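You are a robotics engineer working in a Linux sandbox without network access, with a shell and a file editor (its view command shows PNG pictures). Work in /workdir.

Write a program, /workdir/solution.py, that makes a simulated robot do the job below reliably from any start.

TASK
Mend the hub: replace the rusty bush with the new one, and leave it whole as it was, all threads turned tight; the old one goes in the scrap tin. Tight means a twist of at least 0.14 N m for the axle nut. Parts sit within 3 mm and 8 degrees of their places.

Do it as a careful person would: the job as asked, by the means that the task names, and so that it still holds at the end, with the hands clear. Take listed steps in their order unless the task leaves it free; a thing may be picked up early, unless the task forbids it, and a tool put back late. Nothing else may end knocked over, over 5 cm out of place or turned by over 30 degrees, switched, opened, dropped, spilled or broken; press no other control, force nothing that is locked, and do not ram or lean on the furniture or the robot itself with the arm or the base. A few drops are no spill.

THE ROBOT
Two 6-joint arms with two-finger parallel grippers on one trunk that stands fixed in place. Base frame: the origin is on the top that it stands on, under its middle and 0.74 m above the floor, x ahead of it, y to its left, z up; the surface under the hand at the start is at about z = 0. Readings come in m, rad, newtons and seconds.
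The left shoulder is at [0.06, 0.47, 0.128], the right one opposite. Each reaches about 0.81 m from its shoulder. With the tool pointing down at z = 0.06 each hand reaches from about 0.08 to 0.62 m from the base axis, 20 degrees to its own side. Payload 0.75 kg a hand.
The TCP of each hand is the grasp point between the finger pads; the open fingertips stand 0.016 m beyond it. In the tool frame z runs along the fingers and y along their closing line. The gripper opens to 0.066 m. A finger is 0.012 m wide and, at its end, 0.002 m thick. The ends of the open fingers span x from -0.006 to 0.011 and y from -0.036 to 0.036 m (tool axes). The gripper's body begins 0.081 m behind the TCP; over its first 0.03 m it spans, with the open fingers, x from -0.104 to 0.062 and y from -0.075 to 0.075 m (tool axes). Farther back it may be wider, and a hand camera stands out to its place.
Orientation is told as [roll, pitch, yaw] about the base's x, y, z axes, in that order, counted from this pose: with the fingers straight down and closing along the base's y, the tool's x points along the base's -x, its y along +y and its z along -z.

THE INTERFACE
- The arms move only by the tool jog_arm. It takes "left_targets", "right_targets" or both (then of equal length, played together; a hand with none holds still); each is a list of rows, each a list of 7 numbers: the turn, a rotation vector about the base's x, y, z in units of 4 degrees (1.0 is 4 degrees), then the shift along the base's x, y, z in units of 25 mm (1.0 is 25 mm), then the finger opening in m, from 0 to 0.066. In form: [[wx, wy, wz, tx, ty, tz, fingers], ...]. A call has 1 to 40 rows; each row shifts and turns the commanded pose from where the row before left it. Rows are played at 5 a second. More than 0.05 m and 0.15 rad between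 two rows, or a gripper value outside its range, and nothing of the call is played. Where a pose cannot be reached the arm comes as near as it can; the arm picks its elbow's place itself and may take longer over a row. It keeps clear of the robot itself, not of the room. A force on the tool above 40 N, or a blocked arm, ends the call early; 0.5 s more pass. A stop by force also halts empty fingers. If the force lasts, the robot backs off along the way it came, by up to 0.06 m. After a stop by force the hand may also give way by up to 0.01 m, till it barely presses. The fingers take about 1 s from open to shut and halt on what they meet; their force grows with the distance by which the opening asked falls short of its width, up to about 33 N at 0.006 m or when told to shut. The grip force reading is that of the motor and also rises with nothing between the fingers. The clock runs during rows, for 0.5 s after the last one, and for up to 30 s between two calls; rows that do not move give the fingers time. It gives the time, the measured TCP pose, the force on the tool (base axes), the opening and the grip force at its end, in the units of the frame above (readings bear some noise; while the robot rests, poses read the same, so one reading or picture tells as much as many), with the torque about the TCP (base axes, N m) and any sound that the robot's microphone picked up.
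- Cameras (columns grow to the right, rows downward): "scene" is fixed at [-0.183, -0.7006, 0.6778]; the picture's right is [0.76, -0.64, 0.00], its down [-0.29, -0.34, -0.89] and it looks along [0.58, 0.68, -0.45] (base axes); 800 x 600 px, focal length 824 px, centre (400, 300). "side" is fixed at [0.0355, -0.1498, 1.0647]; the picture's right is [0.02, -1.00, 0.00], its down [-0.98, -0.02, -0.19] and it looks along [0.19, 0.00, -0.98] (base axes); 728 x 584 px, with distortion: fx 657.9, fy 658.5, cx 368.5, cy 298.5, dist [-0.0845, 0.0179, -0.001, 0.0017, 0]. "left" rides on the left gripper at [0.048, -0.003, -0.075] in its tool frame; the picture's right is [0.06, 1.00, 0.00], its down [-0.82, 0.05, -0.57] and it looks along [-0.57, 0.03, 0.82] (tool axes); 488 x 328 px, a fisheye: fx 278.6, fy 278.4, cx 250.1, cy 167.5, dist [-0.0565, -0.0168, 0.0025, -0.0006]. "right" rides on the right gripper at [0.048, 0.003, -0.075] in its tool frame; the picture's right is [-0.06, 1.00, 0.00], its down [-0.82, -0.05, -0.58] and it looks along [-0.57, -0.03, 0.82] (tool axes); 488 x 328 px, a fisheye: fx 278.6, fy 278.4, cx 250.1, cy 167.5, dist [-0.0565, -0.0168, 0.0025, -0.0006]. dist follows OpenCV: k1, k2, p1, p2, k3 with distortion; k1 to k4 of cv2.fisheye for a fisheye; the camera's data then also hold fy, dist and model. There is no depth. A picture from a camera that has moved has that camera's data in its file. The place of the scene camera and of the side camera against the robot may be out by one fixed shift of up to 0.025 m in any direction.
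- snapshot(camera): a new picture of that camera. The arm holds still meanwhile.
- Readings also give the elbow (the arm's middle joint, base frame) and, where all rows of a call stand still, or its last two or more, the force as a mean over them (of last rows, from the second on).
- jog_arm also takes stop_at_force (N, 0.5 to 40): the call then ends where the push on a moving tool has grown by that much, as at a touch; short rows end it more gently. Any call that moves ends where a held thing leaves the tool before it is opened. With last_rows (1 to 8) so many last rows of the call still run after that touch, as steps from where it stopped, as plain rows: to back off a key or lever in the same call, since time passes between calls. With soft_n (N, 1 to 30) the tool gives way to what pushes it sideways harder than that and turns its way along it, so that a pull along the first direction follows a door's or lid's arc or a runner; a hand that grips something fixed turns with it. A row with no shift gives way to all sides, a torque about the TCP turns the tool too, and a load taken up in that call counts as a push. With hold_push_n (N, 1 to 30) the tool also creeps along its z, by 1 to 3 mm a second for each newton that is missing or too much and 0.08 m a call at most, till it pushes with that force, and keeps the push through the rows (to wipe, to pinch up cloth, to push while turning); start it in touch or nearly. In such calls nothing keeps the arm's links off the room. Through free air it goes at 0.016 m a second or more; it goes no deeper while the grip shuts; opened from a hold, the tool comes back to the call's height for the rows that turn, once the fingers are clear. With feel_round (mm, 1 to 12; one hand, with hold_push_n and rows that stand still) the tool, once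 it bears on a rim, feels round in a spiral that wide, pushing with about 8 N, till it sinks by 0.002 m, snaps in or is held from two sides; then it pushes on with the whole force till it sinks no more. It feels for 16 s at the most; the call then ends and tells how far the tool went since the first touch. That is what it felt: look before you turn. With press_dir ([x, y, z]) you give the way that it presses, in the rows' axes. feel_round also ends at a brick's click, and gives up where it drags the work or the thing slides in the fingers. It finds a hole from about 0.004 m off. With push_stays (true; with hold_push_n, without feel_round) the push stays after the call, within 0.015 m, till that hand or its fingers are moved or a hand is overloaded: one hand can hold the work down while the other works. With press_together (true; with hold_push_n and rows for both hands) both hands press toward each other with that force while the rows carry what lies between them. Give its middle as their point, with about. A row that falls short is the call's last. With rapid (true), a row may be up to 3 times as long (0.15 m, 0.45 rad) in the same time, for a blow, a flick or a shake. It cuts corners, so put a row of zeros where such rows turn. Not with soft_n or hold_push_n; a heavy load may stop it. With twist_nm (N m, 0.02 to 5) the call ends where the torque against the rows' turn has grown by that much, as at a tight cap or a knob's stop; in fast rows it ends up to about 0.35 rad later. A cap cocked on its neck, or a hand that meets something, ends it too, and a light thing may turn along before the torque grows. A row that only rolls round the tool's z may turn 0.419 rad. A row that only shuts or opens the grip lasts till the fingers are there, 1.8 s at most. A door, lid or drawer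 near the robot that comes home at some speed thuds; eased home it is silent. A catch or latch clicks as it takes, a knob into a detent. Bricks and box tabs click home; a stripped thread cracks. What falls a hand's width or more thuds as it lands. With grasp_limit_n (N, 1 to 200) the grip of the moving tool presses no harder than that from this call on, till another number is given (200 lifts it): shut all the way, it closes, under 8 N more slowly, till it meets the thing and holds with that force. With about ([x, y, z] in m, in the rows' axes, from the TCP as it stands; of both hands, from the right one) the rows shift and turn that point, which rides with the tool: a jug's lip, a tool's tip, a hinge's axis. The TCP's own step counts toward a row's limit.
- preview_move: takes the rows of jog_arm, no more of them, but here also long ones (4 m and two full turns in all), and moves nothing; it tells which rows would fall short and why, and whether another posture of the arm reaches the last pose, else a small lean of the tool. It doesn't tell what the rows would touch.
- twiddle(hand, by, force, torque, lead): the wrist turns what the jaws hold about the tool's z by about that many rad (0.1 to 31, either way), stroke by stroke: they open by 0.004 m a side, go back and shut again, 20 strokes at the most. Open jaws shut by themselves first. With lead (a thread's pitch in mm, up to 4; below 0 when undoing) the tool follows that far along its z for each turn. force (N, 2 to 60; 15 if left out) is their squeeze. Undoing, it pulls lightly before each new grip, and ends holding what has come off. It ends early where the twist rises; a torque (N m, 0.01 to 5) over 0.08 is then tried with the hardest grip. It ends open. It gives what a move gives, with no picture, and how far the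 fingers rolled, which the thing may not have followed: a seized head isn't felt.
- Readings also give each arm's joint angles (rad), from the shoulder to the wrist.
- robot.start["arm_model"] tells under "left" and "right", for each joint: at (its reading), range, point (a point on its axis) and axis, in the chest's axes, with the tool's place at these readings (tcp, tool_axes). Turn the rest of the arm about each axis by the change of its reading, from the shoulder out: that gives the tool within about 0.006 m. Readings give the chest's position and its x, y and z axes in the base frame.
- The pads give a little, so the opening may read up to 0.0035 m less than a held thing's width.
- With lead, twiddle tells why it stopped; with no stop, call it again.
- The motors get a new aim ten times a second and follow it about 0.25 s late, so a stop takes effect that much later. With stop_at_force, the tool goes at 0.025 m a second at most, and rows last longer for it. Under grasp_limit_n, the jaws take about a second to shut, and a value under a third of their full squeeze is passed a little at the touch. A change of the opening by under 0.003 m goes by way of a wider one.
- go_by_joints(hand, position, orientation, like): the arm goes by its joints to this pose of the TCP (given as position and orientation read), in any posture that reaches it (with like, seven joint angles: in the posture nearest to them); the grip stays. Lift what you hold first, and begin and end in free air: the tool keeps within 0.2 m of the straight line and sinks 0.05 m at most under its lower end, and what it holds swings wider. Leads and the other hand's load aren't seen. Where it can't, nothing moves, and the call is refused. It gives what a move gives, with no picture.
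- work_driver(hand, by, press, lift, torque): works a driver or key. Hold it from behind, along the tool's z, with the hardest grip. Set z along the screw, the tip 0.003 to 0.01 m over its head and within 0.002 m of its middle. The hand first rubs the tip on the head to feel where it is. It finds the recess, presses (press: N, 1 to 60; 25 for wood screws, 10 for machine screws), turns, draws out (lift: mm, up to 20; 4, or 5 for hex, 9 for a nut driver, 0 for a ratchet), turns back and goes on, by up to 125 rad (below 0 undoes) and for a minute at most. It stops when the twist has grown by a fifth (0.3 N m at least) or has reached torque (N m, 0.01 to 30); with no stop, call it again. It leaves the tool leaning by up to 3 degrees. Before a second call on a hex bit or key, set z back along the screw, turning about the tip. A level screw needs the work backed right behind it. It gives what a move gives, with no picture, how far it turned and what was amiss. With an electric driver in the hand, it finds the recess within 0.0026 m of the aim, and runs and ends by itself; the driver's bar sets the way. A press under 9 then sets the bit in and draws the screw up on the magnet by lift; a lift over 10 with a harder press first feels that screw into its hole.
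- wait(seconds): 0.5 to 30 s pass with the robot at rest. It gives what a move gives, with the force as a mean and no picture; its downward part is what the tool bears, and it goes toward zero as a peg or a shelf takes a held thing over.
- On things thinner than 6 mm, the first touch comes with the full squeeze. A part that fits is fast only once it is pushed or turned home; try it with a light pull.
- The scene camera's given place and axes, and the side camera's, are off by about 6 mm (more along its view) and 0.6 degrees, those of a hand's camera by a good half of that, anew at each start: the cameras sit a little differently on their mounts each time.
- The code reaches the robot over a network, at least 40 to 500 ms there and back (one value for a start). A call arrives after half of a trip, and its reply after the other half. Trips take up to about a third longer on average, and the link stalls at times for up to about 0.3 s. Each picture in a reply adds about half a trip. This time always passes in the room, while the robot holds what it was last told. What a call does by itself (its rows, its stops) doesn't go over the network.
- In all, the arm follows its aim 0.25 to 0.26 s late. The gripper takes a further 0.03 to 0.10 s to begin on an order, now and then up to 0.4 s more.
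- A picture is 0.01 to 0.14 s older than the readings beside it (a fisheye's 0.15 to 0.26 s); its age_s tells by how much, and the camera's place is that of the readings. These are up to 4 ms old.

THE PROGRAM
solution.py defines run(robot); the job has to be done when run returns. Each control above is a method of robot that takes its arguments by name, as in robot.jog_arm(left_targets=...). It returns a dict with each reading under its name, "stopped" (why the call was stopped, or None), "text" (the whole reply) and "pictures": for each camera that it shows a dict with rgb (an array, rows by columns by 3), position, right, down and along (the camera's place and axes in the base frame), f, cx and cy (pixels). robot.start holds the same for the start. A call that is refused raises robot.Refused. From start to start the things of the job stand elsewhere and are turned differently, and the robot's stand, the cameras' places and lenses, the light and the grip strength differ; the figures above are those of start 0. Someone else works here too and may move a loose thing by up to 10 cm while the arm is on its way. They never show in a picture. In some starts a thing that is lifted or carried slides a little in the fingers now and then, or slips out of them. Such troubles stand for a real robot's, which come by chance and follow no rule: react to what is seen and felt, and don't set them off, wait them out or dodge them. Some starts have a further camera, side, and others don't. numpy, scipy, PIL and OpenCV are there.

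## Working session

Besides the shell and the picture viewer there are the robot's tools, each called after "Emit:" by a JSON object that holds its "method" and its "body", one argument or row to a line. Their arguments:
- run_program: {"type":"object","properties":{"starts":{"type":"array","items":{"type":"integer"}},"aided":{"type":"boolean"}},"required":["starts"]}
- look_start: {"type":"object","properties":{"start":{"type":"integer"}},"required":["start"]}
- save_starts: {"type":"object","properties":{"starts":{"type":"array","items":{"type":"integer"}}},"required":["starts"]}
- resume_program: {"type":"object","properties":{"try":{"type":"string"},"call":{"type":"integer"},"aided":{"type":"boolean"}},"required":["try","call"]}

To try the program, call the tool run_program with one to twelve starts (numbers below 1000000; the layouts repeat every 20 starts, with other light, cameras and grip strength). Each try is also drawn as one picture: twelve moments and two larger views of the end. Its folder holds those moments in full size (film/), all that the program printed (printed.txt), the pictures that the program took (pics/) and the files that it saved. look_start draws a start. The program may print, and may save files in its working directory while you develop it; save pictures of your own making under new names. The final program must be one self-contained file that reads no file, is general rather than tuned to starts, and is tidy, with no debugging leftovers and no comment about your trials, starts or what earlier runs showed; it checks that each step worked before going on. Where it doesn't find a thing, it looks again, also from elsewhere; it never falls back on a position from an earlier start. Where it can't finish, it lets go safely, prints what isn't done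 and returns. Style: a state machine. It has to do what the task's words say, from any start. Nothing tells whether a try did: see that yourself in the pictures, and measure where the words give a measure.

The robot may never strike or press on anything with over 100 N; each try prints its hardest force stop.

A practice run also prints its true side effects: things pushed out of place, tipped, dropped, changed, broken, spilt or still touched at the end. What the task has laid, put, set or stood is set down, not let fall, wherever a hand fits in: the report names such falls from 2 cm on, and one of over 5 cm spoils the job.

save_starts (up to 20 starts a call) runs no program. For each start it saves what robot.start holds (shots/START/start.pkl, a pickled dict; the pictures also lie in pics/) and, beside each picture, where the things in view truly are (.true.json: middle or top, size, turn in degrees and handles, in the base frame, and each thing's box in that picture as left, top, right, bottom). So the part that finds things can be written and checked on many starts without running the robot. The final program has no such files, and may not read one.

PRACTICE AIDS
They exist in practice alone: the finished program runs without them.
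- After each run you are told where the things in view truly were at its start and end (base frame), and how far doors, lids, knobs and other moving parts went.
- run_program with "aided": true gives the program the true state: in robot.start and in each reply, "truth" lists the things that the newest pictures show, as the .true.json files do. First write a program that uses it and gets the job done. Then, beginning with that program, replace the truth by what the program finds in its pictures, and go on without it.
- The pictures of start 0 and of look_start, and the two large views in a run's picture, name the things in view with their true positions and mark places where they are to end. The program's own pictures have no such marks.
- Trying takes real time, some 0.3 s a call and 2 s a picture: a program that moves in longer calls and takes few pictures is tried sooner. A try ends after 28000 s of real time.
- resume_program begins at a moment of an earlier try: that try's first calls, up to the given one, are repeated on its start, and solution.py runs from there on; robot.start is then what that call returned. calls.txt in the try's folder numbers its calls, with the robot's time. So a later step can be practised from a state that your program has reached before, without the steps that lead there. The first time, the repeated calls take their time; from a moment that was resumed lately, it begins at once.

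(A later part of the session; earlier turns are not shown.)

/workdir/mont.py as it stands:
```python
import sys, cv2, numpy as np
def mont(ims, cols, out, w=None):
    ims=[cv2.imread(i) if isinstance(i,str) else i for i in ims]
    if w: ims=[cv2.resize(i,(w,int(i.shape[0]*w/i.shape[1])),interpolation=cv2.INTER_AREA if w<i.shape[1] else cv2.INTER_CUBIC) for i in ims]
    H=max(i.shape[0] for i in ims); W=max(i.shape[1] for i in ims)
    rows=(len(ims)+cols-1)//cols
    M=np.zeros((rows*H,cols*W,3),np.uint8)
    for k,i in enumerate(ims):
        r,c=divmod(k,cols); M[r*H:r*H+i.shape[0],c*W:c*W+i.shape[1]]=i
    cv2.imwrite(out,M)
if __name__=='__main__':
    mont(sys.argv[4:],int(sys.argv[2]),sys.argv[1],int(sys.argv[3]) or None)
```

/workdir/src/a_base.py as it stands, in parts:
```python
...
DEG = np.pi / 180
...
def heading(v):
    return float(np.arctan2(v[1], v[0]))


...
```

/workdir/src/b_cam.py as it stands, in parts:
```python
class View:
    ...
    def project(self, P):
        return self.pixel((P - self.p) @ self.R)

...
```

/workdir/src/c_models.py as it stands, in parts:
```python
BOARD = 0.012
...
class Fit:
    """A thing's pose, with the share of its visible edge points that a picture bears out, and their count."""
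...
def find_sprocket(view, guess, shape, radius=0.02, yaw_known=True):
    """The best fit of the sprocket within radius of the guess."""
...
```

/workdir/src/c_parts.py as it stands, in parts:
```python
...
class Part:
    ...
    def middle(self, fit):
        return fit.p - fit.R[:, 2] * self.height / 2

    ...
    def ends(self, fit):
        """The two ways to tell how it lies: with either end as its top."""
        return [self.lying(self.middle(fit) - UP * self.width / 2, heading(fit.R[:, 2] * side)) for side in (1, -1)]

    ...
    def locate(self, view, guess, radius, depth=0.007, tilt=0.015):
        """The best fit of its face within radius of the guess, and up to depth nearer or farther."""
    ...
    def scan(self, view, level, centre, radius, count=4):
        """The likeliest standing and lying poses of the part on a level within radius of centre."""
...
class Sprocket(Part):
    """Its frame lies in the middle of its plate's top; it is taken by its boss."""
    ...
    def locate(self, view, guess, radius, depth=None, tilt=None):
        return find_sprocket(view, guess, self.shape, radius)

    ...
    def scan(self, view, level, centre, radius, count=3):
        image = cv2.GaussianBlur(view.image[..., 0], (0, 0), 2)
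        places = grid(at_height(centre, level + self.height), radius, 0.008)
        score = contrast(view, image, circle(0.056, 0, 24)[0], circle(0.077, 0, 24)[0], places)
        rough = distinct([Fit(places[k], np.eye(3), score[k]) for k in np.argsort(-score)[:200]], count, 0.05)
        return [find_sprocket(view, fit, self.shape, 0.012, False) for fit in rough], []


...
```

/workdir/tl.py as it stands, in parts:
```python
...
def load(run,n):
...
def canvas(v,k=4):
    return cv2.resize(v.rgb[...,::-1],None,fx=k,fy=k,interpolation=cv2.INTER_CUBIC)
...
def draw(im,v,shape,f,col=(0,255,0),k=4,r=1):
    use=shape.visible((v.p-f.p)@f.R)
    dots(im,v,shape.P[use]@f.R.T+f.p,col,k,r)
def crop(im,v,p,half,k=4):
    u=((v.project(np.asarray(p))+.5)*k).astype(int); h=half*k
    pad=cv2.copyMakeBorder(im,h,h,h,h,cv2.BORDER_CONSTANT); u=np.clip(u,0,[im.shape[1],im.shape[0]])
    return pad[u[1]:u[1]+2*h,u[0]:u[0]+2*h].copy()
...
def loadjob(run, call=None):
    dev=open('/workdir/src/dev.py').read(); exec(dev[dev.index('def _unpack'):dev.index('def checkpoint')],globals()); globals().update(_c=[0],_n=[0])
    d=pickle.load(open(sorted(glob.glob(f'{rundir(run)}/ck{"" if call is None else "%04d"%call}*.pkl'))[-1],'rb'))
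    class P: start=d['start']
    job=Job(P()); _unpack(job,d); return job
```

View /workdir/v/a.png

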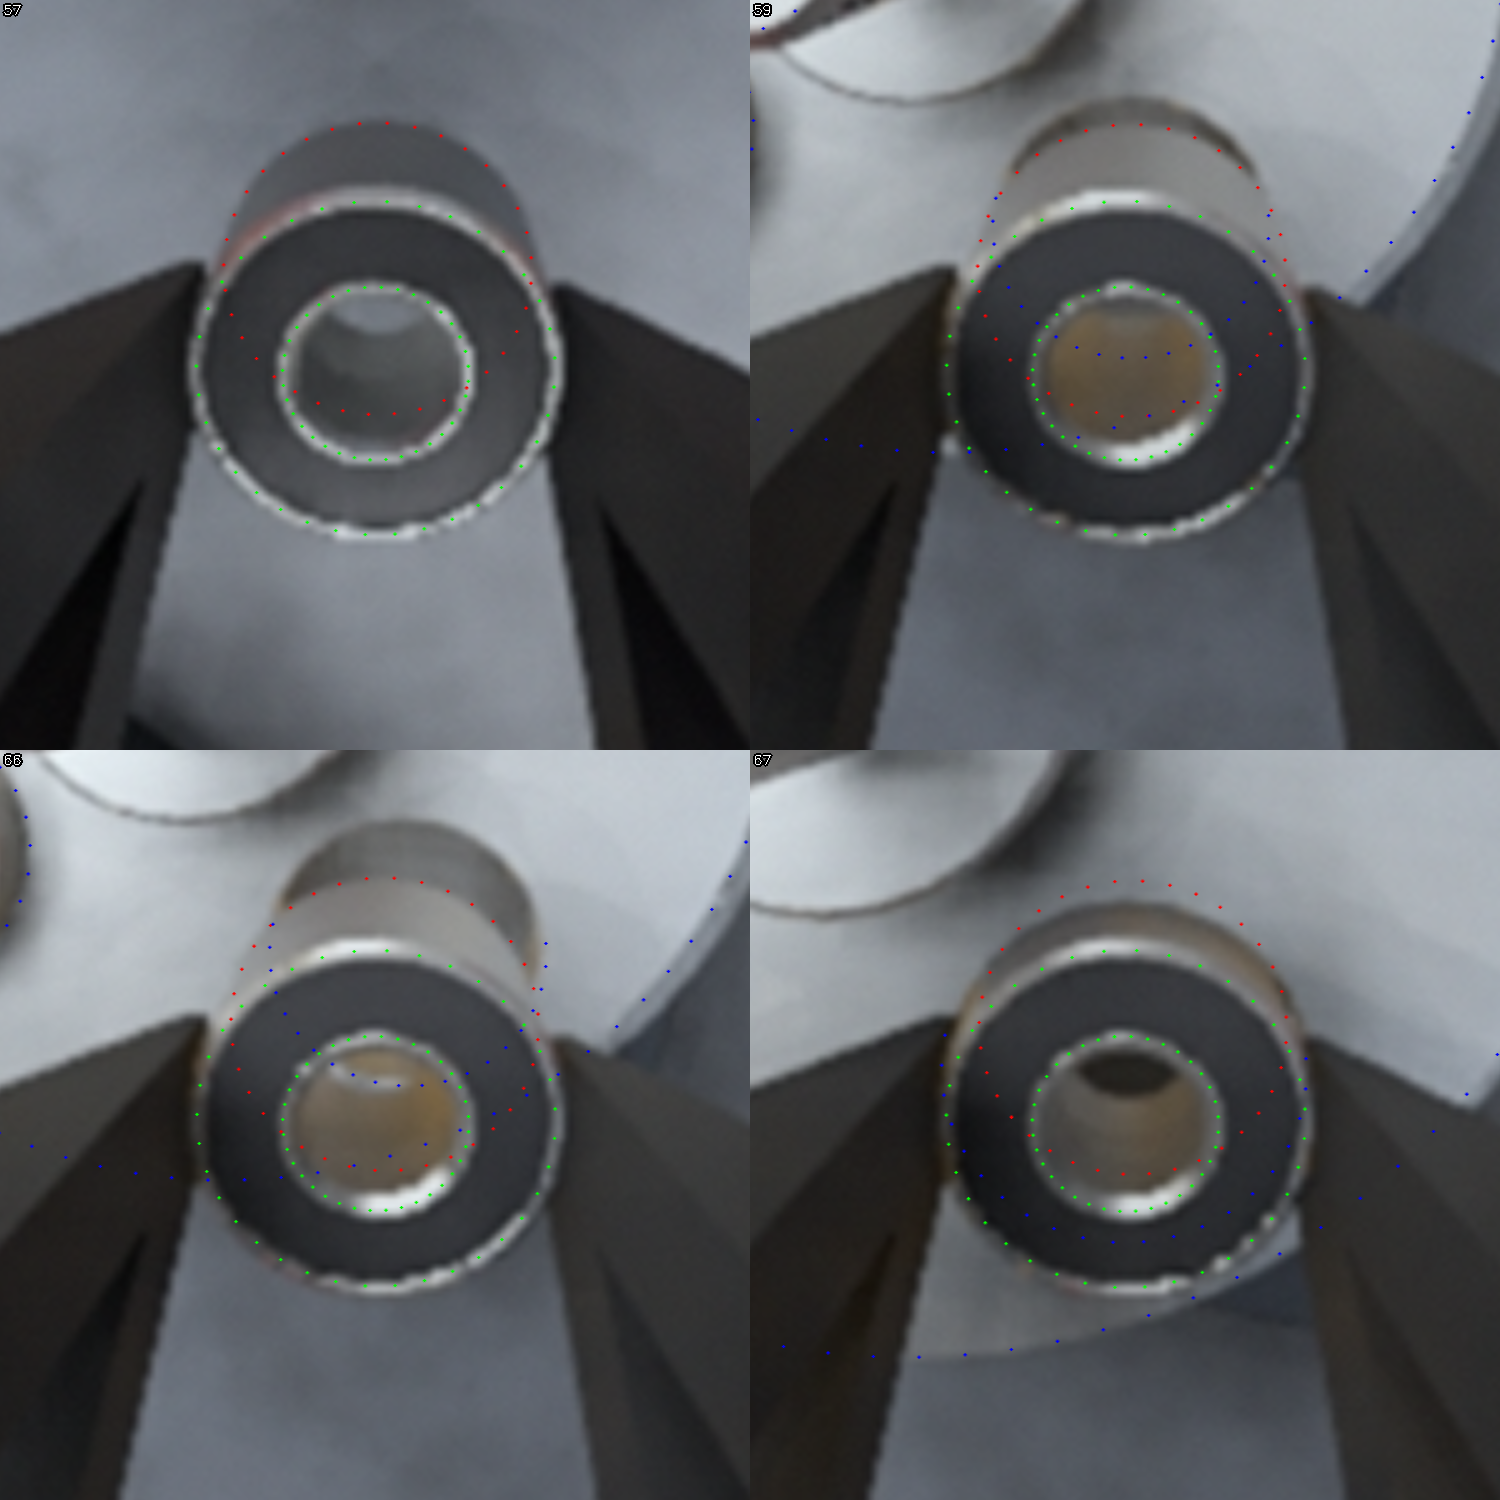

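```bash
cd /workdir; sed -n '212,247p;640,672p' runs/029_start10/trace.txt | cut -c1-170; echo; cat runs/029_start7/trace.txt | tail -22 | cut -c1-420; grep -n 'seen height' -B8 runs/02[5-8]*/trace.txt | grep -i 'seen\|in hand' | cut -c1-150
```

```text
   # spot sprocket [ 0.3202 -0.3012  0.006 ]
155 370 r [361.7 -30.7 198.8] [ -0.2 -10.4  55.8] F [-4 -4  1] Tz -0.04 gap 66.1    
156 snap32 r
   # hub 0.94 170 [ 0.1 -0.1 -0.1] [0.1 0.  0.1]
157 372 r [361.5 -30.  198.1] [ -0.1 -10.3  55.7] F [-10 -13  -6] Tz -0.01 gap 61.9    
158 376 r [377.2  -0.2 148.1] [  0.  -19.9  52.8] F [4 6 3] Tz -0.03 gap 61.9    
159 snap33 r
   # hub 0.93 120 [-0.9  0.7 -1.1] [0.2 0.2 0.1]
160 379 r [376.4   1.3 131.6] [  0.  -19.9  53. ] F [-2 -2 -2] Tz 0.05 gap 61.9    
161 381 r [376.2   1.2 131.7] [  0.  -19.9  52.9] F [2 3 1] Tz 0.03 gap 41.6    
162 383 r [376.    0.7 135.3] [  0.  -19.6  52.9] F [ 0  1 -2] Tz 0.04 gap 41.6    
163 388 r [375.1   1.3 202.6] [  0.1 -19.1  53. ] F [ 0  3 -1] Tz -0.01 gap 41.6    
164 392 r [376.7   2.  131.5] [ -0.  -19.9  53. ] F [ 6 10  4] Tz 0.0 gap 41.6    
   # take_off_sprocket: the sprocket does not come
165 393 r [376.5   1.9 131.1] [  0.  -19.9  52.9] F [6 9 2] Tz -0.04 gap 57.5    
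166 396 r [376.2   2.4 152.2] [ -0.1 -19.4  53.1] F [ 2  4 -1] Tz 0.01 gap 57.5    
   # ===== take_off_sprocket at call 166
167 402 r [ 259.3 -293.8  250.5] [ 0.   0.2 42.3] F [5 6 5] Tz -0.03 gap 57.5    
168 snap34 r
   # spot sprocket [ 0.3202 -0.3042  0.006 ]
169 408 r [361.9 -30.6 197.6] [ -0.  -10.6  55.7] F [0 0 1] Tz -0.04 gap 57.5    
170 snap35 r
   # hub 0.97 163 [ 1.5 -0.3  0.9] [-0.3 -0.2 -0.8]
171 410 r [360.7 -30.7 196.4] [  0.3 -10.7  56.7] F [-4 -9 -2] Tz 0.02 gap 62.5    
172 413 r [376.9   0.5 147.2] [ -0.  -17.7  53.1] F [5 8 2] Tz -0.05 gap 62.5    
173 snap36 r
   # hub 0.92 121 [-1.   0.9 -0.9] [0.2 0.1 0.4]
174 416 r [375.8   1.4 131.1] [  0.1 -18.   52.9] F [3 6 3] Tz 0.0 gap 62.5    
175 419 r [376.4   1.  131.1] [ -0.1 -18.   53. ] F [3 5 2] Tz -0.04 gap 41.4    
176 421 r [376.2  -0.  135.7] [ -0.1 -17.5  53. ] F [ 1  3 -2] Tz 0.0 gap 41.4    
177 425 r [375.1   0.7 203.4] [ -0.1 -17.3  53.3] F [-4 -5 -7] Tz -0.04 gap 41.4    
178 snap37 r
   # in hand sprocket 0.91 [-0.1 -0.1 -0.3] [ 0.7 -0.6  0. ]
179 434 r [ 318.2 -304.3   73. ] [ -0.1 -16.5  30.3] F [ 1  2 -4] Tz 0.01 gap 41.4    
180 snap38 r
   # in hand sprocket 0.94 [ 0.   0.1 -0. ] [-0.1  0.  -0.1]
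   # nut 0.84 [-0.3  0.1  1. ] 26
471 1103 l [376.5   2.5 155.1] [-1.6  2.1 86.2] F [ 13 -18   4] Tz -0.01 gap 36.1    
472 1105 l [376.2   2.6 160.7] [-1.8  2.3 86. ] F [  8 -11   4] Tz -0.04 gap 36.1    
473 1107 l [376.1   2.8 160.1] [-1.8  2.3 86. ] F [-6  9 -5] Tz 0.01 gap 36.1    
474 1109 l [376.2   2.6 158.3] [-1.7  2.3 86. ] F [ 2 -2  0] Tz 0.01 gap 36.1    
   # grip [-0.6  0.1 -0.7] [ 0.1  0.2 -0.1]
475 1111 l [376.3   1.9 158.5] [-1.8  2.5 86. ] F [ 12 -18   7] Tz -0.03 gap 17.9    
476 1113 l [374.6   3.5 158.2] [-2.3 -1.   7.8] F [-9 13 -3] Tz -0.22 gap 18.2 {'twist_nm': 0.12} stopped in row 6 (left hand): the torque grew by the amount asked; the c
   # ===== tighten_nut at call 476
477 1115 l [375.    3.1 157. ] [-2.4 -1.   9. ] F [  7 -11   4] Tz -0.04 gap 36.0    
478 1116 l [375.4   3.5 156.9] [-2.4 -0.8 17.2] F [  6 -10   4] Tz -0.01 gap 36.0    
479 snap93 l
   # hub 0.93 134 [-1.1  0.8 -0.4] [ 0.1 -0.2  0.1]
   # nut 0.88 [-0.1  0.3 -0.3] 8
480 1119 l [376.9  -2.1 169.4] [-3.9 -1.8  9.2] F [  7 -11   4] Tz 0.03 gap 36.0    
481 1121 l [375.8  -1.5 163.3] [-3.2 -1.4  8.5] F [ 1 -2  0] Tz 0.07 gap 36.0    
482 1123 l [376.9   0.9 161.8] [-2.7 -1.4  8.6] F [-6  8 -5] Tz 0.04 gap 36.0    
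483 1125 l [376.8  -0.7 162.3] [-3.1 -1.4  8.3] F [  7 -11   5] Tz 0.01 gap 36.0    
   # grip [-0.1 -3.   4.7] [-0.8 -0.4  0.6]
484 1127 l [376.3   2.8 160.6] [-2.3 -0.9  8.4] F [-5  9  0] Tz -0.01 gap 17.6    
485 1128 l [376.3   2.7 160.7] [-2.3 -0.9  7.3] F [-6  8  0] Tz 0.22 gap 17.6    
486 1130 l [376.3   2.7 160.7] [-2.3 -1.   5.6] F [-6  9  0] Tz 0.25 gap 17.6    
487 1131 l [376.4   2.7 160.5] [-2.2 -1.1  3.4] F [-8 11  0] Tz 0.33 gap 17.6    
   # twists [0.23 0.25 0.32]
488 1132 l [377.1   1.5 160.7] [-2.5 -1.4  1.4] F [-1  2 -2] Tz -0.04 gap 36.0    
489 1135 l [377.2   0.  180.8] [-5.5 -3.   1.8] F [ 13 -20   6] Tz 0.01 gap 36.0    
490 1139 l [362.2  22.9 189.3] [ -1.3  -9.  -55.4] F [  6 -10   0] Tz -0.02 gap 36.0    
491 snap94 l
   # hub 0.93 150 [-0.   1.4  0.8] [-0.  -0.4 -0.1]
   # nut 1.0 [-0.  -0.  -0.8] 5
   # ===== withdraw at call 491
492 1147 l [282.8 398.8 258.2] [-0.9 -0.3  0.2] F [ 4 -2  2] Tz -0.02 gap 36.0    

37 123 r [ 478.3 -114.    66.9] [  0.3 -19.8  93.9] F [5 3 1] Tz 0.01 gap 66.2    
38 snap16 r
   # recognise new bush 0.06 [ 4.3 16.6 -0.8] [-0.  -0.  -0.2]
39 132 r [ 279.5 -400.2  252.1] [ 0.2 -0.6  0.2] F [2 0 5] Tz 0.0 gap 66.2    
40 135 l [314.6 428.2 166.8] [-0.1  0.1 -9.4] F [ 1 -1  0] Tz -0.02 gap 66.3    
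41 snap17 l
   # scan [0.36 0.42 0.01] [(array([0.417, 0.438, 0.031]), 0.26), (array([0.38 , 0.466, 0.031]), 0.17), (array([0.452, 0.39 , 0.029]), 0.22), (array([0.344, 0.283, 0.03 ]), 0.05), (array([0.421, 0.447, 0.019]), 0.34), (array([0.403, 0.443, 0.019]), 0.27), (array([0.408, 0.426, 0.019]), 0.26), (array([0.376, 0.471, 0.019]), 0.25)]
42 143 l [403.1 467.   76.9] [ -0.1 -19.8 -47.6] F [-2 -2 -4] Tz 0.08 gap 66.3    
43 snap18 l
   # recognise new bush 0.11 [-5.5 19.4  1.4] [ 0.1  0.1 -6.2]
44 151 l [280.3 400.6 251.9] [-0.1 -0.4 -0.1] F [ 2 -1  0] Tz 0.01 gap 66.3    
45 156 r [ 169.1 -183.5  157.5] [-0.1  0.3 69.8] F [ 0 -2 -2] Tz 0.02 gap 66.2    
46 snap19 r
   # scan [ 0.18 -0.14  0.01] [(array([ 0.282, -0.04 ,  0.036]), 0.15), (array([ 0.242, -0.09 ,  0.024]), 0.24), (array([ 0.22, -0.2 ,  0.03]), 0.14), (array([ 0.242, -0.142,  0.021]), 0.36), (array([ 0.3  , -0.02 ,  0.019]), 0.26), (array([ 0.233, -0.163,  0.019]), 0.22), (array([ 0.241, -0.011,  0.019]), 0.21), (array([ 0.236, -0.109,  0.019]), 0.2)]
47 161 r [ 334.3 -177.1  158.9] [-0.1  0.2 47.7] F [0 1 0] Tz -0.02 gap 66.2    
48 snap20 r
   # scan [ 0.36 -0.14  0.01] [(array([ 0.362, -0.02 ,  0.036]), 0.2), (array([ 0.246, -0.135,  0.019]), 0.26), (array([ 0.481, -0.108,  0.029]), 0.15), (array([ 0.247, -0.107,  0.023]), 0.22), (array([ 0.403, -0.048,  0.019]), 0.23), (array([ 0.416, -0.026,  0.019]), 0.23), (array([0.411, 0.004, 0.019]), 0.23), (array([ 0.384, -0.005,  0.019]), 0.23)]
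49 166 r [ 177.7 -295.4  164.1] [-0.  10.1 57.8] F [5 6 2] Tz 0.0 gap 66.2    
50 snap21 r
   # scan [ 0.18 -0.28  0.01] [(array([ 0.224, -0.221,  0.037]), 0.18), (array([ 0.211, -0.409,  0.038]), 0.15), (array([ 0.054, -0.194,  0.03 ]), 0.08), (array([ 0.226, -0.185,  0.037]), 0.12), (array([ 0.204, -0.412,  0.019]), 0.31), (array([ 0.238, -0.166,  0.019]), 0.24), (array([ 0.22 , -0.205,  0.019]), 0.22), (array([ 0.231, -0.407,  0.019]), 0.21)]
51 172 r [ 256.  -425.1  180.9] [-0.1 35.1 -9.5] F [-1  0 -3] Tz 0.01 gap 66.2    
52 snap22 r
runs/025_start13/trace.txt-36-   # in hand new bush 0.87 [ 0.2 -0.1 -0.3] [ 0.4  0.4 -0. ]
runs/025_start13/trace.txt:38:   # seen height -1.0
runs/026_start13/trace.txt-45-   # in hand spacer 0.74 [-0.2  0.3  0.7] [ 2.8  1.7 -0. ]
runs/026_start13/trace.txt:47:   # seen height 1.8
runs/026_start13/trace.txt-91-   # in hand axle nut 0.87 [ 0.1 -0.1 -0.3] [-0.3 -0.   0.5]
runs/026_start13/trace.txt:93:   # seen height 2.6
```

View /workdir/runs/029_start10/film.png

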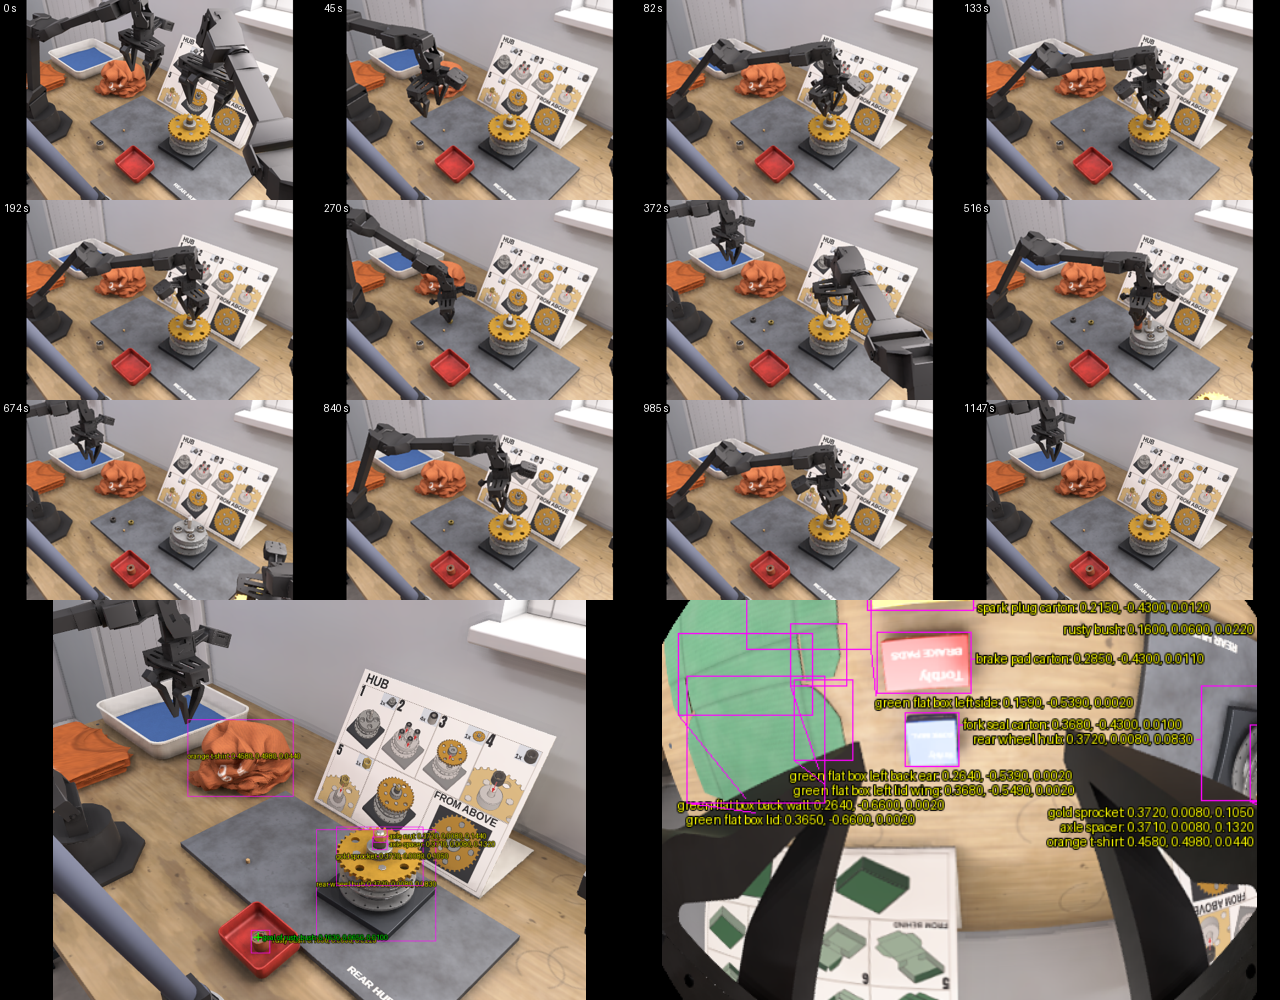

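```bash
cd /workdir; head -52 runs/029_start7/trace.txt | tail -38 | cut -c1-400; python3 -c "
import pickle
for t in pickle.load(open('shots/7/T.pkl','rb')).items(): print(t)
" | grep -i 'bush\|tin\|hub' | cut -c1-250;  python3 mont.py v/a.png 3 0 runs/029_start7/snap00[5-9].png runs/029_start7/snap01[0-3].png
```

```text
11 snap3 l
   # hub 0.88 172 [-13.2  10.9   4.1] [-2.3 -0.3  1.8]
   # ===== find_loose_things at call 11
12 37 l [296.1 266.4 184.2] [ -0.    0.4 -40.8] F [ 2 -2 -3] Tz -0.01 gap 66.3    
13 snap4 l
14 40 l [323.7 253.7 218.9] [  0.    0.4 -39.7] F [ 3 -1  0] Tz -0.02 gap 66.3    
15 snap5 l
   # tin [0.3661 0.218  0.04  ] 68
16 44 l [240.5 229.  169.1] [  0.   -0.1 -53.5] F [ 1 -2  1] Tz -0.01 gap 66.3    
17 snap6 l
   # scan [0.27 0.19 0.01] [(array([0.182, 0.188, 0.031]), 0.12), (array([0.386, 0.16 , 0.034]), 0.14), (array([0.309, 0.199, 0.035]), 0.1), (array([0.368, 0.063, 0.031]), 0.21), (array([0.191, 0.171, 0.019]), 0.58), (array([0.368, 0.064, 0.019]), 0.26), (array([0.189, 0.195, 0.019]), 0.26), (array([0.343, 0.188, 0.019]), 0.24)]
18 51 l [141.7 179.2  75.3] [ -0.1 -20.   -8.8] F [ 0 -3 -1] Tz -0.01 gap 66.3    
19 snap7 l
   # recognise new bush 0.36 [ 0.8 -7.2 -7.1] [-0.  -0.3  3.5]
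20 57 l [164.7 183.7 167. ] [ -0.    0.3 -70.3] F [ 0 -2 -1] Tz 0.03 gap 66.3    
21 snap8 l
   # scan [0.18 0.14 0.01] [(array([0.316, 0.19 , 0.029]), 0.07), (array([0.172, 0.176, 0.024]), 0.12), (array([0.175, 0.169, 0.037]), 0.17), (array([0.267, 0.006, 0.026]), 0.1), (array([0.165, 0.168, 0.019]), 0.49), (array([0.18 , 0.188, 0.019]), 0.29), (array([0.189, 0.171, 0.019]), 0.29), (array([0.246, 0.026, 0.019]), 0.2)]
22 66 l [139.7 159.3  76.1] [ -0.  -19.8  18.3] F [ 0  2 -2] Tz -0.08 gap 66.3    
23 snap9 l
   # recognise new bush 0.33 [-5.9 -1.8  3.2] [-0.   0.1  2.9]
24 74 l [330.  176.5 167. ] [  0.1   0.2 -47.8] F [ 1 -1 -1] Tz -0.04 gap 66.3    
25 snap10 l
   # scan [0.36 0.14 0.01] [(array([ 0.423, -0.002,  0.034]), 0.19), (array([ 0.374, -0.026,  0.031]), 0.24), (array([0.426, 0.25 , 0.025]), 0.1), (array([0.345, 0.028, 0.035]), 0.27), (array([0.436, 0.001, 0.019]), 0.27), (array([ 0.387, -0.021,  0.019]), 0.27), (array([0.36 , 0.027, 0.019]), 0.25), (array([ 0.418, -0.017,  0.019]), 0.24)]
26 79 l [174.1 293.6 175.3] [ -0.2   9.7 -57.8] F [ 4 -6  2] Tz 0.05 gap 66.3    
27 snap11 l
   # scan [0.18 0.28 0.01] [(array([0.164, 0.188, 0.023]), 0.07), (array([0.22 , 0.355, 0.037]), 0.17), (array([0.26 , 0.235, 0.035]), 0.17), (array([0.313, 0.186, 0.032]), 0.18), (array([0.184, 0.174, 0.019]), 0.49), (array([0.161, 0.168, 0.019]), 0.41), (array([0.188, 0.15 , 0.019]), 0.29), (array([0.173, 0.195, 0.019]), 0.25)]
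28 88 l [132.4 167.4  73.8] [  0.  -19.9   8.2] F [ 1  2 -2] Tz -0.09 gap 66.3    
29 snap12 l
   # recognise new bush 0.35 [ 7.9 -3.  -7.1] [ 0.  -0.2 -7.4]
30 96 l [320.8 307.  167. ] [  0.2   0.3 -32.2] F [-1  0 -3] Tz -0.05 gap 66.3    
31 snap13 l
   # scan [0.36 0.28 0.01] [(array([0.45 , 0.416, 0.033]), 0.29), (array([0.414, 0.244, 0.035]), 0.12), (array([0.354, 0.271, 0.036]), 0.12), (array([0.413, 0.431, 0.024]), 0.28), (array([0.405, 0.245, 0.019]), 0.27), (array([0.526, 0.247, 0.019]), 0.25), (array([0.426, 0.405, 0.019]), 0.22), (array([0.521, 0.228, 0.019]), 0.21)]
32 102 l [168.6  44.4 168.7] [ -0.2   0.1 -75.6] F [ 1 -4  1] Tz -0.01 gap 66.3    
33 snap14 l
   # scan [0.18 0.   0.01] [(array([0.323, 0.029, 0.024]), 0.22), (array([ 0.227, -0.068,  0.023]), 0.29), (array([ 0.032, -0.01 ,  0.037]), 0.17), (array([ 0.271, -0.008,  0.023]), 0.13), (array([ 0.046, -0.012,  0.019]), 0.22), (array([ 0.218, -0.117,  0.019]), 0.21), (array([ 0.22 , -0.088,  0.019]), 0.21), (array([ 0.213, -0.16 ,  0.019]), 0.2)]
34 107 l [328.2  52.5 162.4] [  0.2  -4.9 -57.7] F [-4  6 -5] Tz -0.01 gap 66.3    
35 snap15 l
   # scan [0.36 0.   0.01] [(array([ 0.372, -0.083,  0.028]), 0.24), (array([0.33 , 0.025, 0.043]), 0.26), (array([ 0.459, -0.064,  0.03 ]), 0.29), (array([ 0.491, -0.051,  0.025]), 0.35), (array([ 0.47 , -0.067,  0.019]), 0.4), (array([0.346, 0.018, 0.019]), 0.36), (array([ 0.491, -0.068,  0.019]), 0.36), (array([0.319, 0.024, 0.019]), 0.29)]
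('rear wheel hub', {'name': 'rear wheel hub', 'centre': [0.356, 0.051, 0.083], 'size': [0.15, 0.14, 0.142], 'yaw': -110.0, 'tilt': 0, 'foot_top_z': [0.012, 0.154], 'box': [69, -4, 205, 139]})
('bush', {'name': 'bush', 'centre': [0.171, 0.182, 0.013], 'size': [0.026, 0.026, 0.024], 'yaw': 91.0, 'tilt': 90, 'foot_top_z': [-0.005, 0.031], 'box': [230, -64, 251, -45]})
('tin', {'name': 'tin', 'top': [0.358, 0.241, 0.016], 'size': [0.104, 0.079], 'yaw': -109.0})
('scrap tin', {'name': 'scrap tin', 'centre': [0.358, 0.241, 0.027], 'size': [0.11, 0.085, 0.03], 'yaw': -109.0, 'tilt': 0, 'foot_top_z': [0.012, 0.042], 'box': [223, 38, 325, 125]})
```

View /workdir/v/a.png

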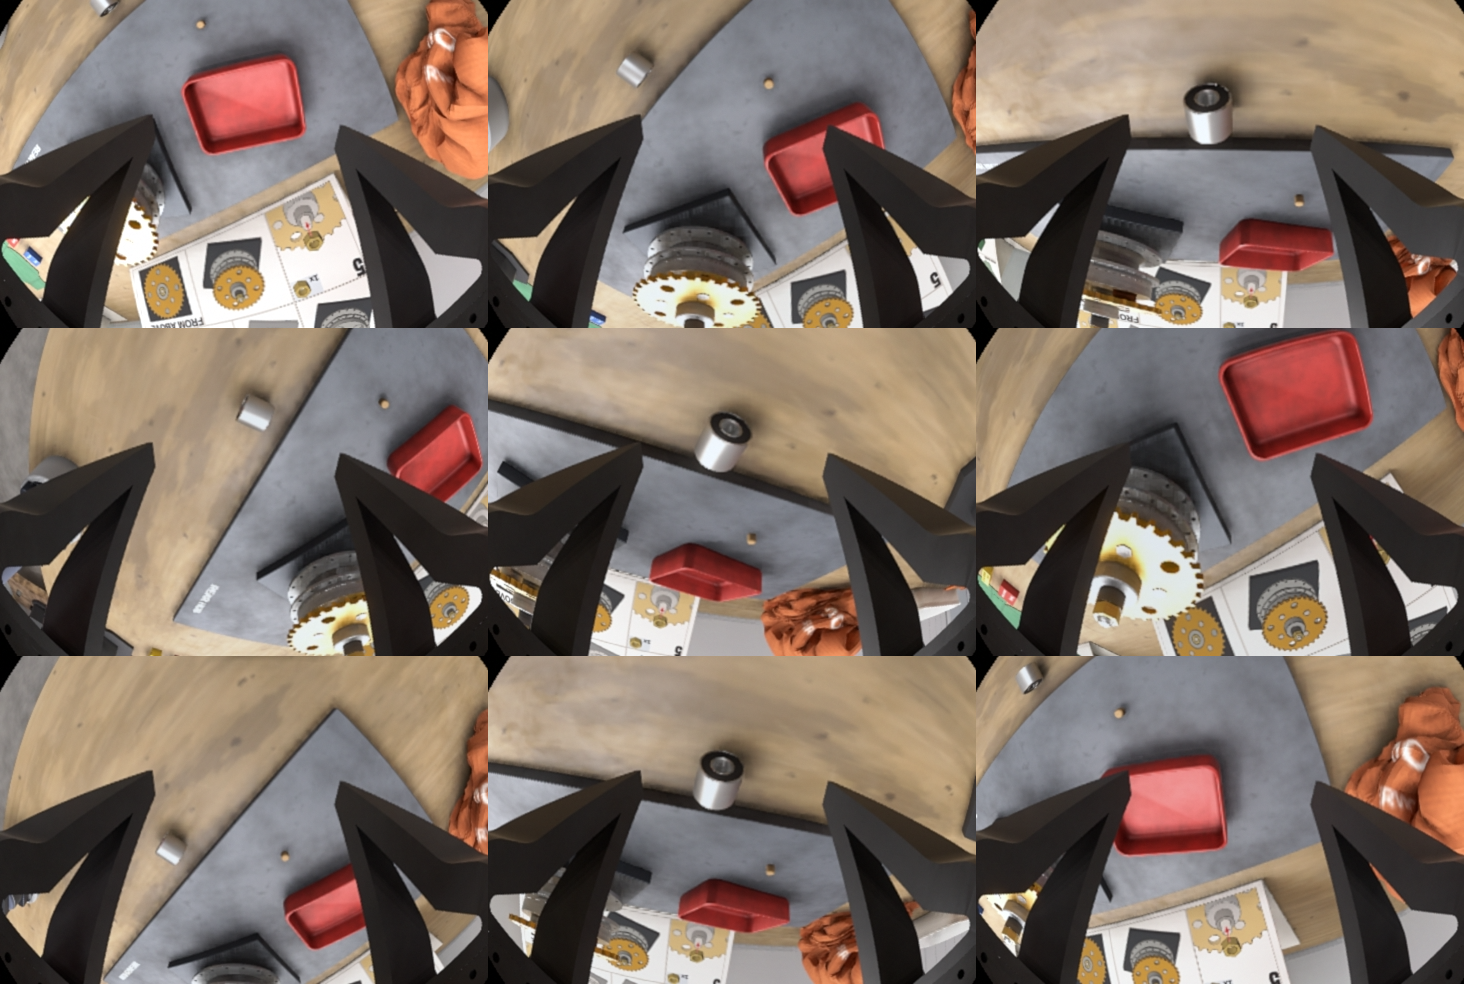

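```bash
cd /workdir; cat > t.py <<'E'
from tl import *
ims=[]
job=loadjob('029_start7',11); b=job.bush
for n0,n in ((6,7),(8,9),(11,12)):
    v0=load('029_start7',n0); v=load('029_start7',n)
    g=b.scan(v0,BOARD/2,np.array([0.18,0.18,0]),0.05)[1][0]
    im=canvas(v0,6); draw(im,v0,b.barrel,g,k=6); ims.append(crop(im,v0,b.middle(g),40,6))
    e=min(b.ends(g),key=lambda e:e.R[0,2]); print(e.p,heading(e.R[:,2])/DEG)
    f=b.locate(v,e,0.015); print(f.share,f.p)
    im=canvas(v,6); ims.append(crop(im,v,b.middle(e),40,6)); draw(im,v,b.shape,f,k=6); draw(im,v,b.shape,e,(0,0,255),k=6);ims.append(crop(im,v,b.middle(e),40,6))
mont(ims,3,'v/a.png')
E
python3 t.py
```

```text
[0.1674 0.1743 0.019 ] 170.92213237934814
0.3611111111111111 [0.1682 0.1671 0.0119]
[0.1647 0.1678 0.019 ] -161.69588513476702
0.3333333333333333 [0.1588 0.1659 0.0222]
[0.1607 0.1702 0.019 ] -171.95127359534249
0.3472222222222222 [0.1686 0.1672 0.0119]
```

View /workdir/v/a.png

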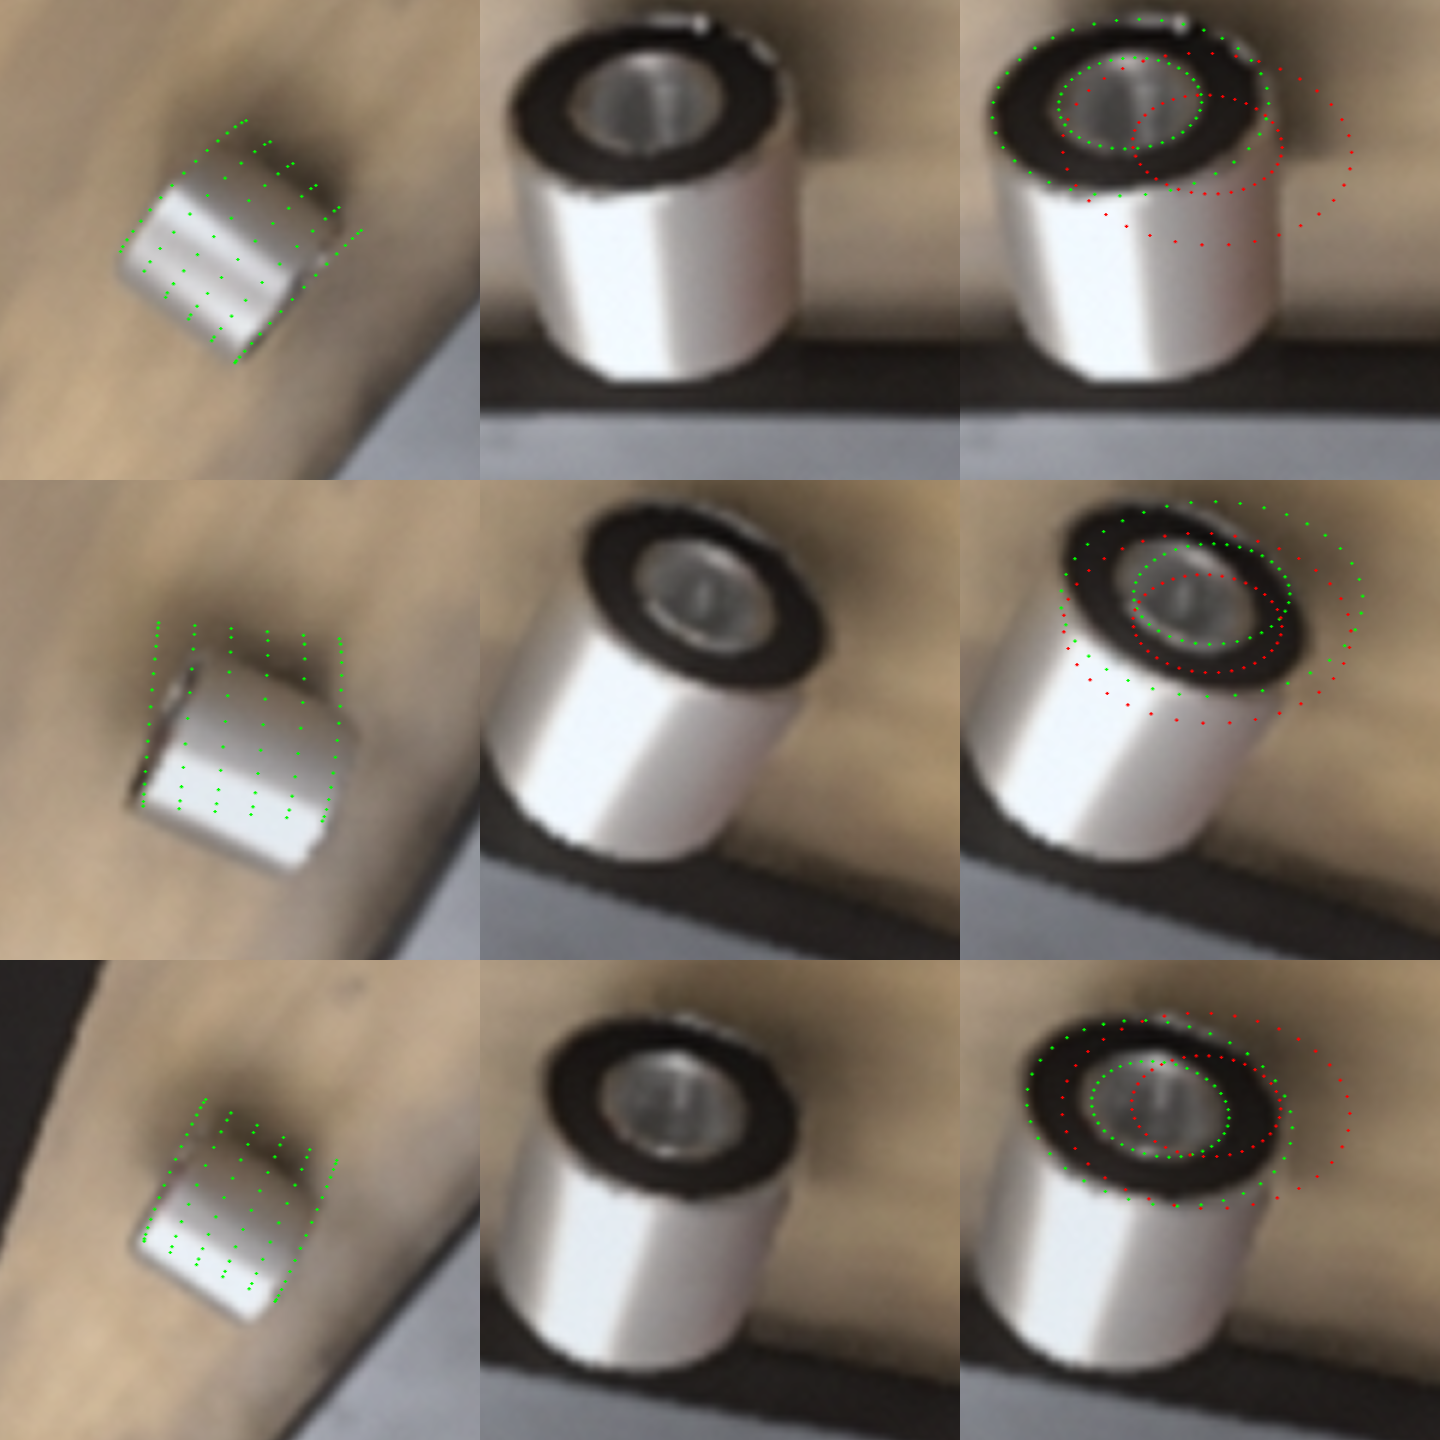

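```bash
cd /workdir; mkdir -p old/src4 && cp src/* old/src4/; cat > t2.py <<'E'
from tl import *
# collect sprocket pictures with reference poses
out=[]
S=Sprocket()
for run in sorted(glob.glob('runs/02[2-9]*')):
    run=os.path.basename(run)
    for f in sorted(glob.glob(f'runs/{run}/snap*.pkl')):
        n=int(f[-7:-4])
        try: v=load(run,n)
        except Exception as e: continue
        m=v.meta
        if 'poses' not in m: continue
        if m['part']=='sprocket': g=Fit(*m['tool'])@Fit(*m['hold']); kind='hand'
        elif m['poses'].get('sprocket') : g=Fit(*m['poses']['sprocket']); kind='seat' if g.p[2]>0.09 else 'bench'
        else: continue
        uv=v.project(g.p)
        if not(100<uv[0]<390 and 30<uv[1]<200) or np.linalg.norm(g.p-v.p)>0.26: continue
        if kind=='seat' and (n%3 or m['part']): continue
        f=find_sprocket(v,g,S.shape,0.02)
        out.append((run,n,kind,g.p,g.R,f.p,f.R,f.share)); 
print(len(out)); pickle.dump(out,open('v/spr.pkl','wb'))
for o in out:
    if o[7]<0.8: print(o[:3],round(o[7],2))
E
time python3 t2.py
```

```text
84
('029_start14', 44, 'hand') 0.25
('029_start14', 73, 'hand') 0.26
('029_start14', 77, 'hand') 0.24
('029_start14', 78, 'hand') 0.17
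('029_start14', 80, 'hand') 0.38
('029_start14', 81, 'hand') 0.3
('029_start14', 82, 'bench') 0.33
('029_start14', 83, 'bench') 0.34
('029_start14', 87, 'bench') 0.56
('029_start14', 89, 'bench') 0.21
('029_start14', 90, 'bench') 0.35
('029_start14', 96, 'bench') 0.29
('029_start14', 98, 'bench') 0.2
('029_start14', 99, 'bench') 0.34
('029_start14', 100, 'bench') 0.36
('029_start14', 105, 'bench') 0.43
('029_start14', 107, 'bench') 0.19
('029_start14', 108, 'bench') 0.29
('029_start14', 109, 'bench') 0.33
('029_start14', 110, 'bench') 0.31
('029_start14', 112, 'bench') 0.21
real	0m8.154s
user	0m7.814s
sys	0m0.212s
```

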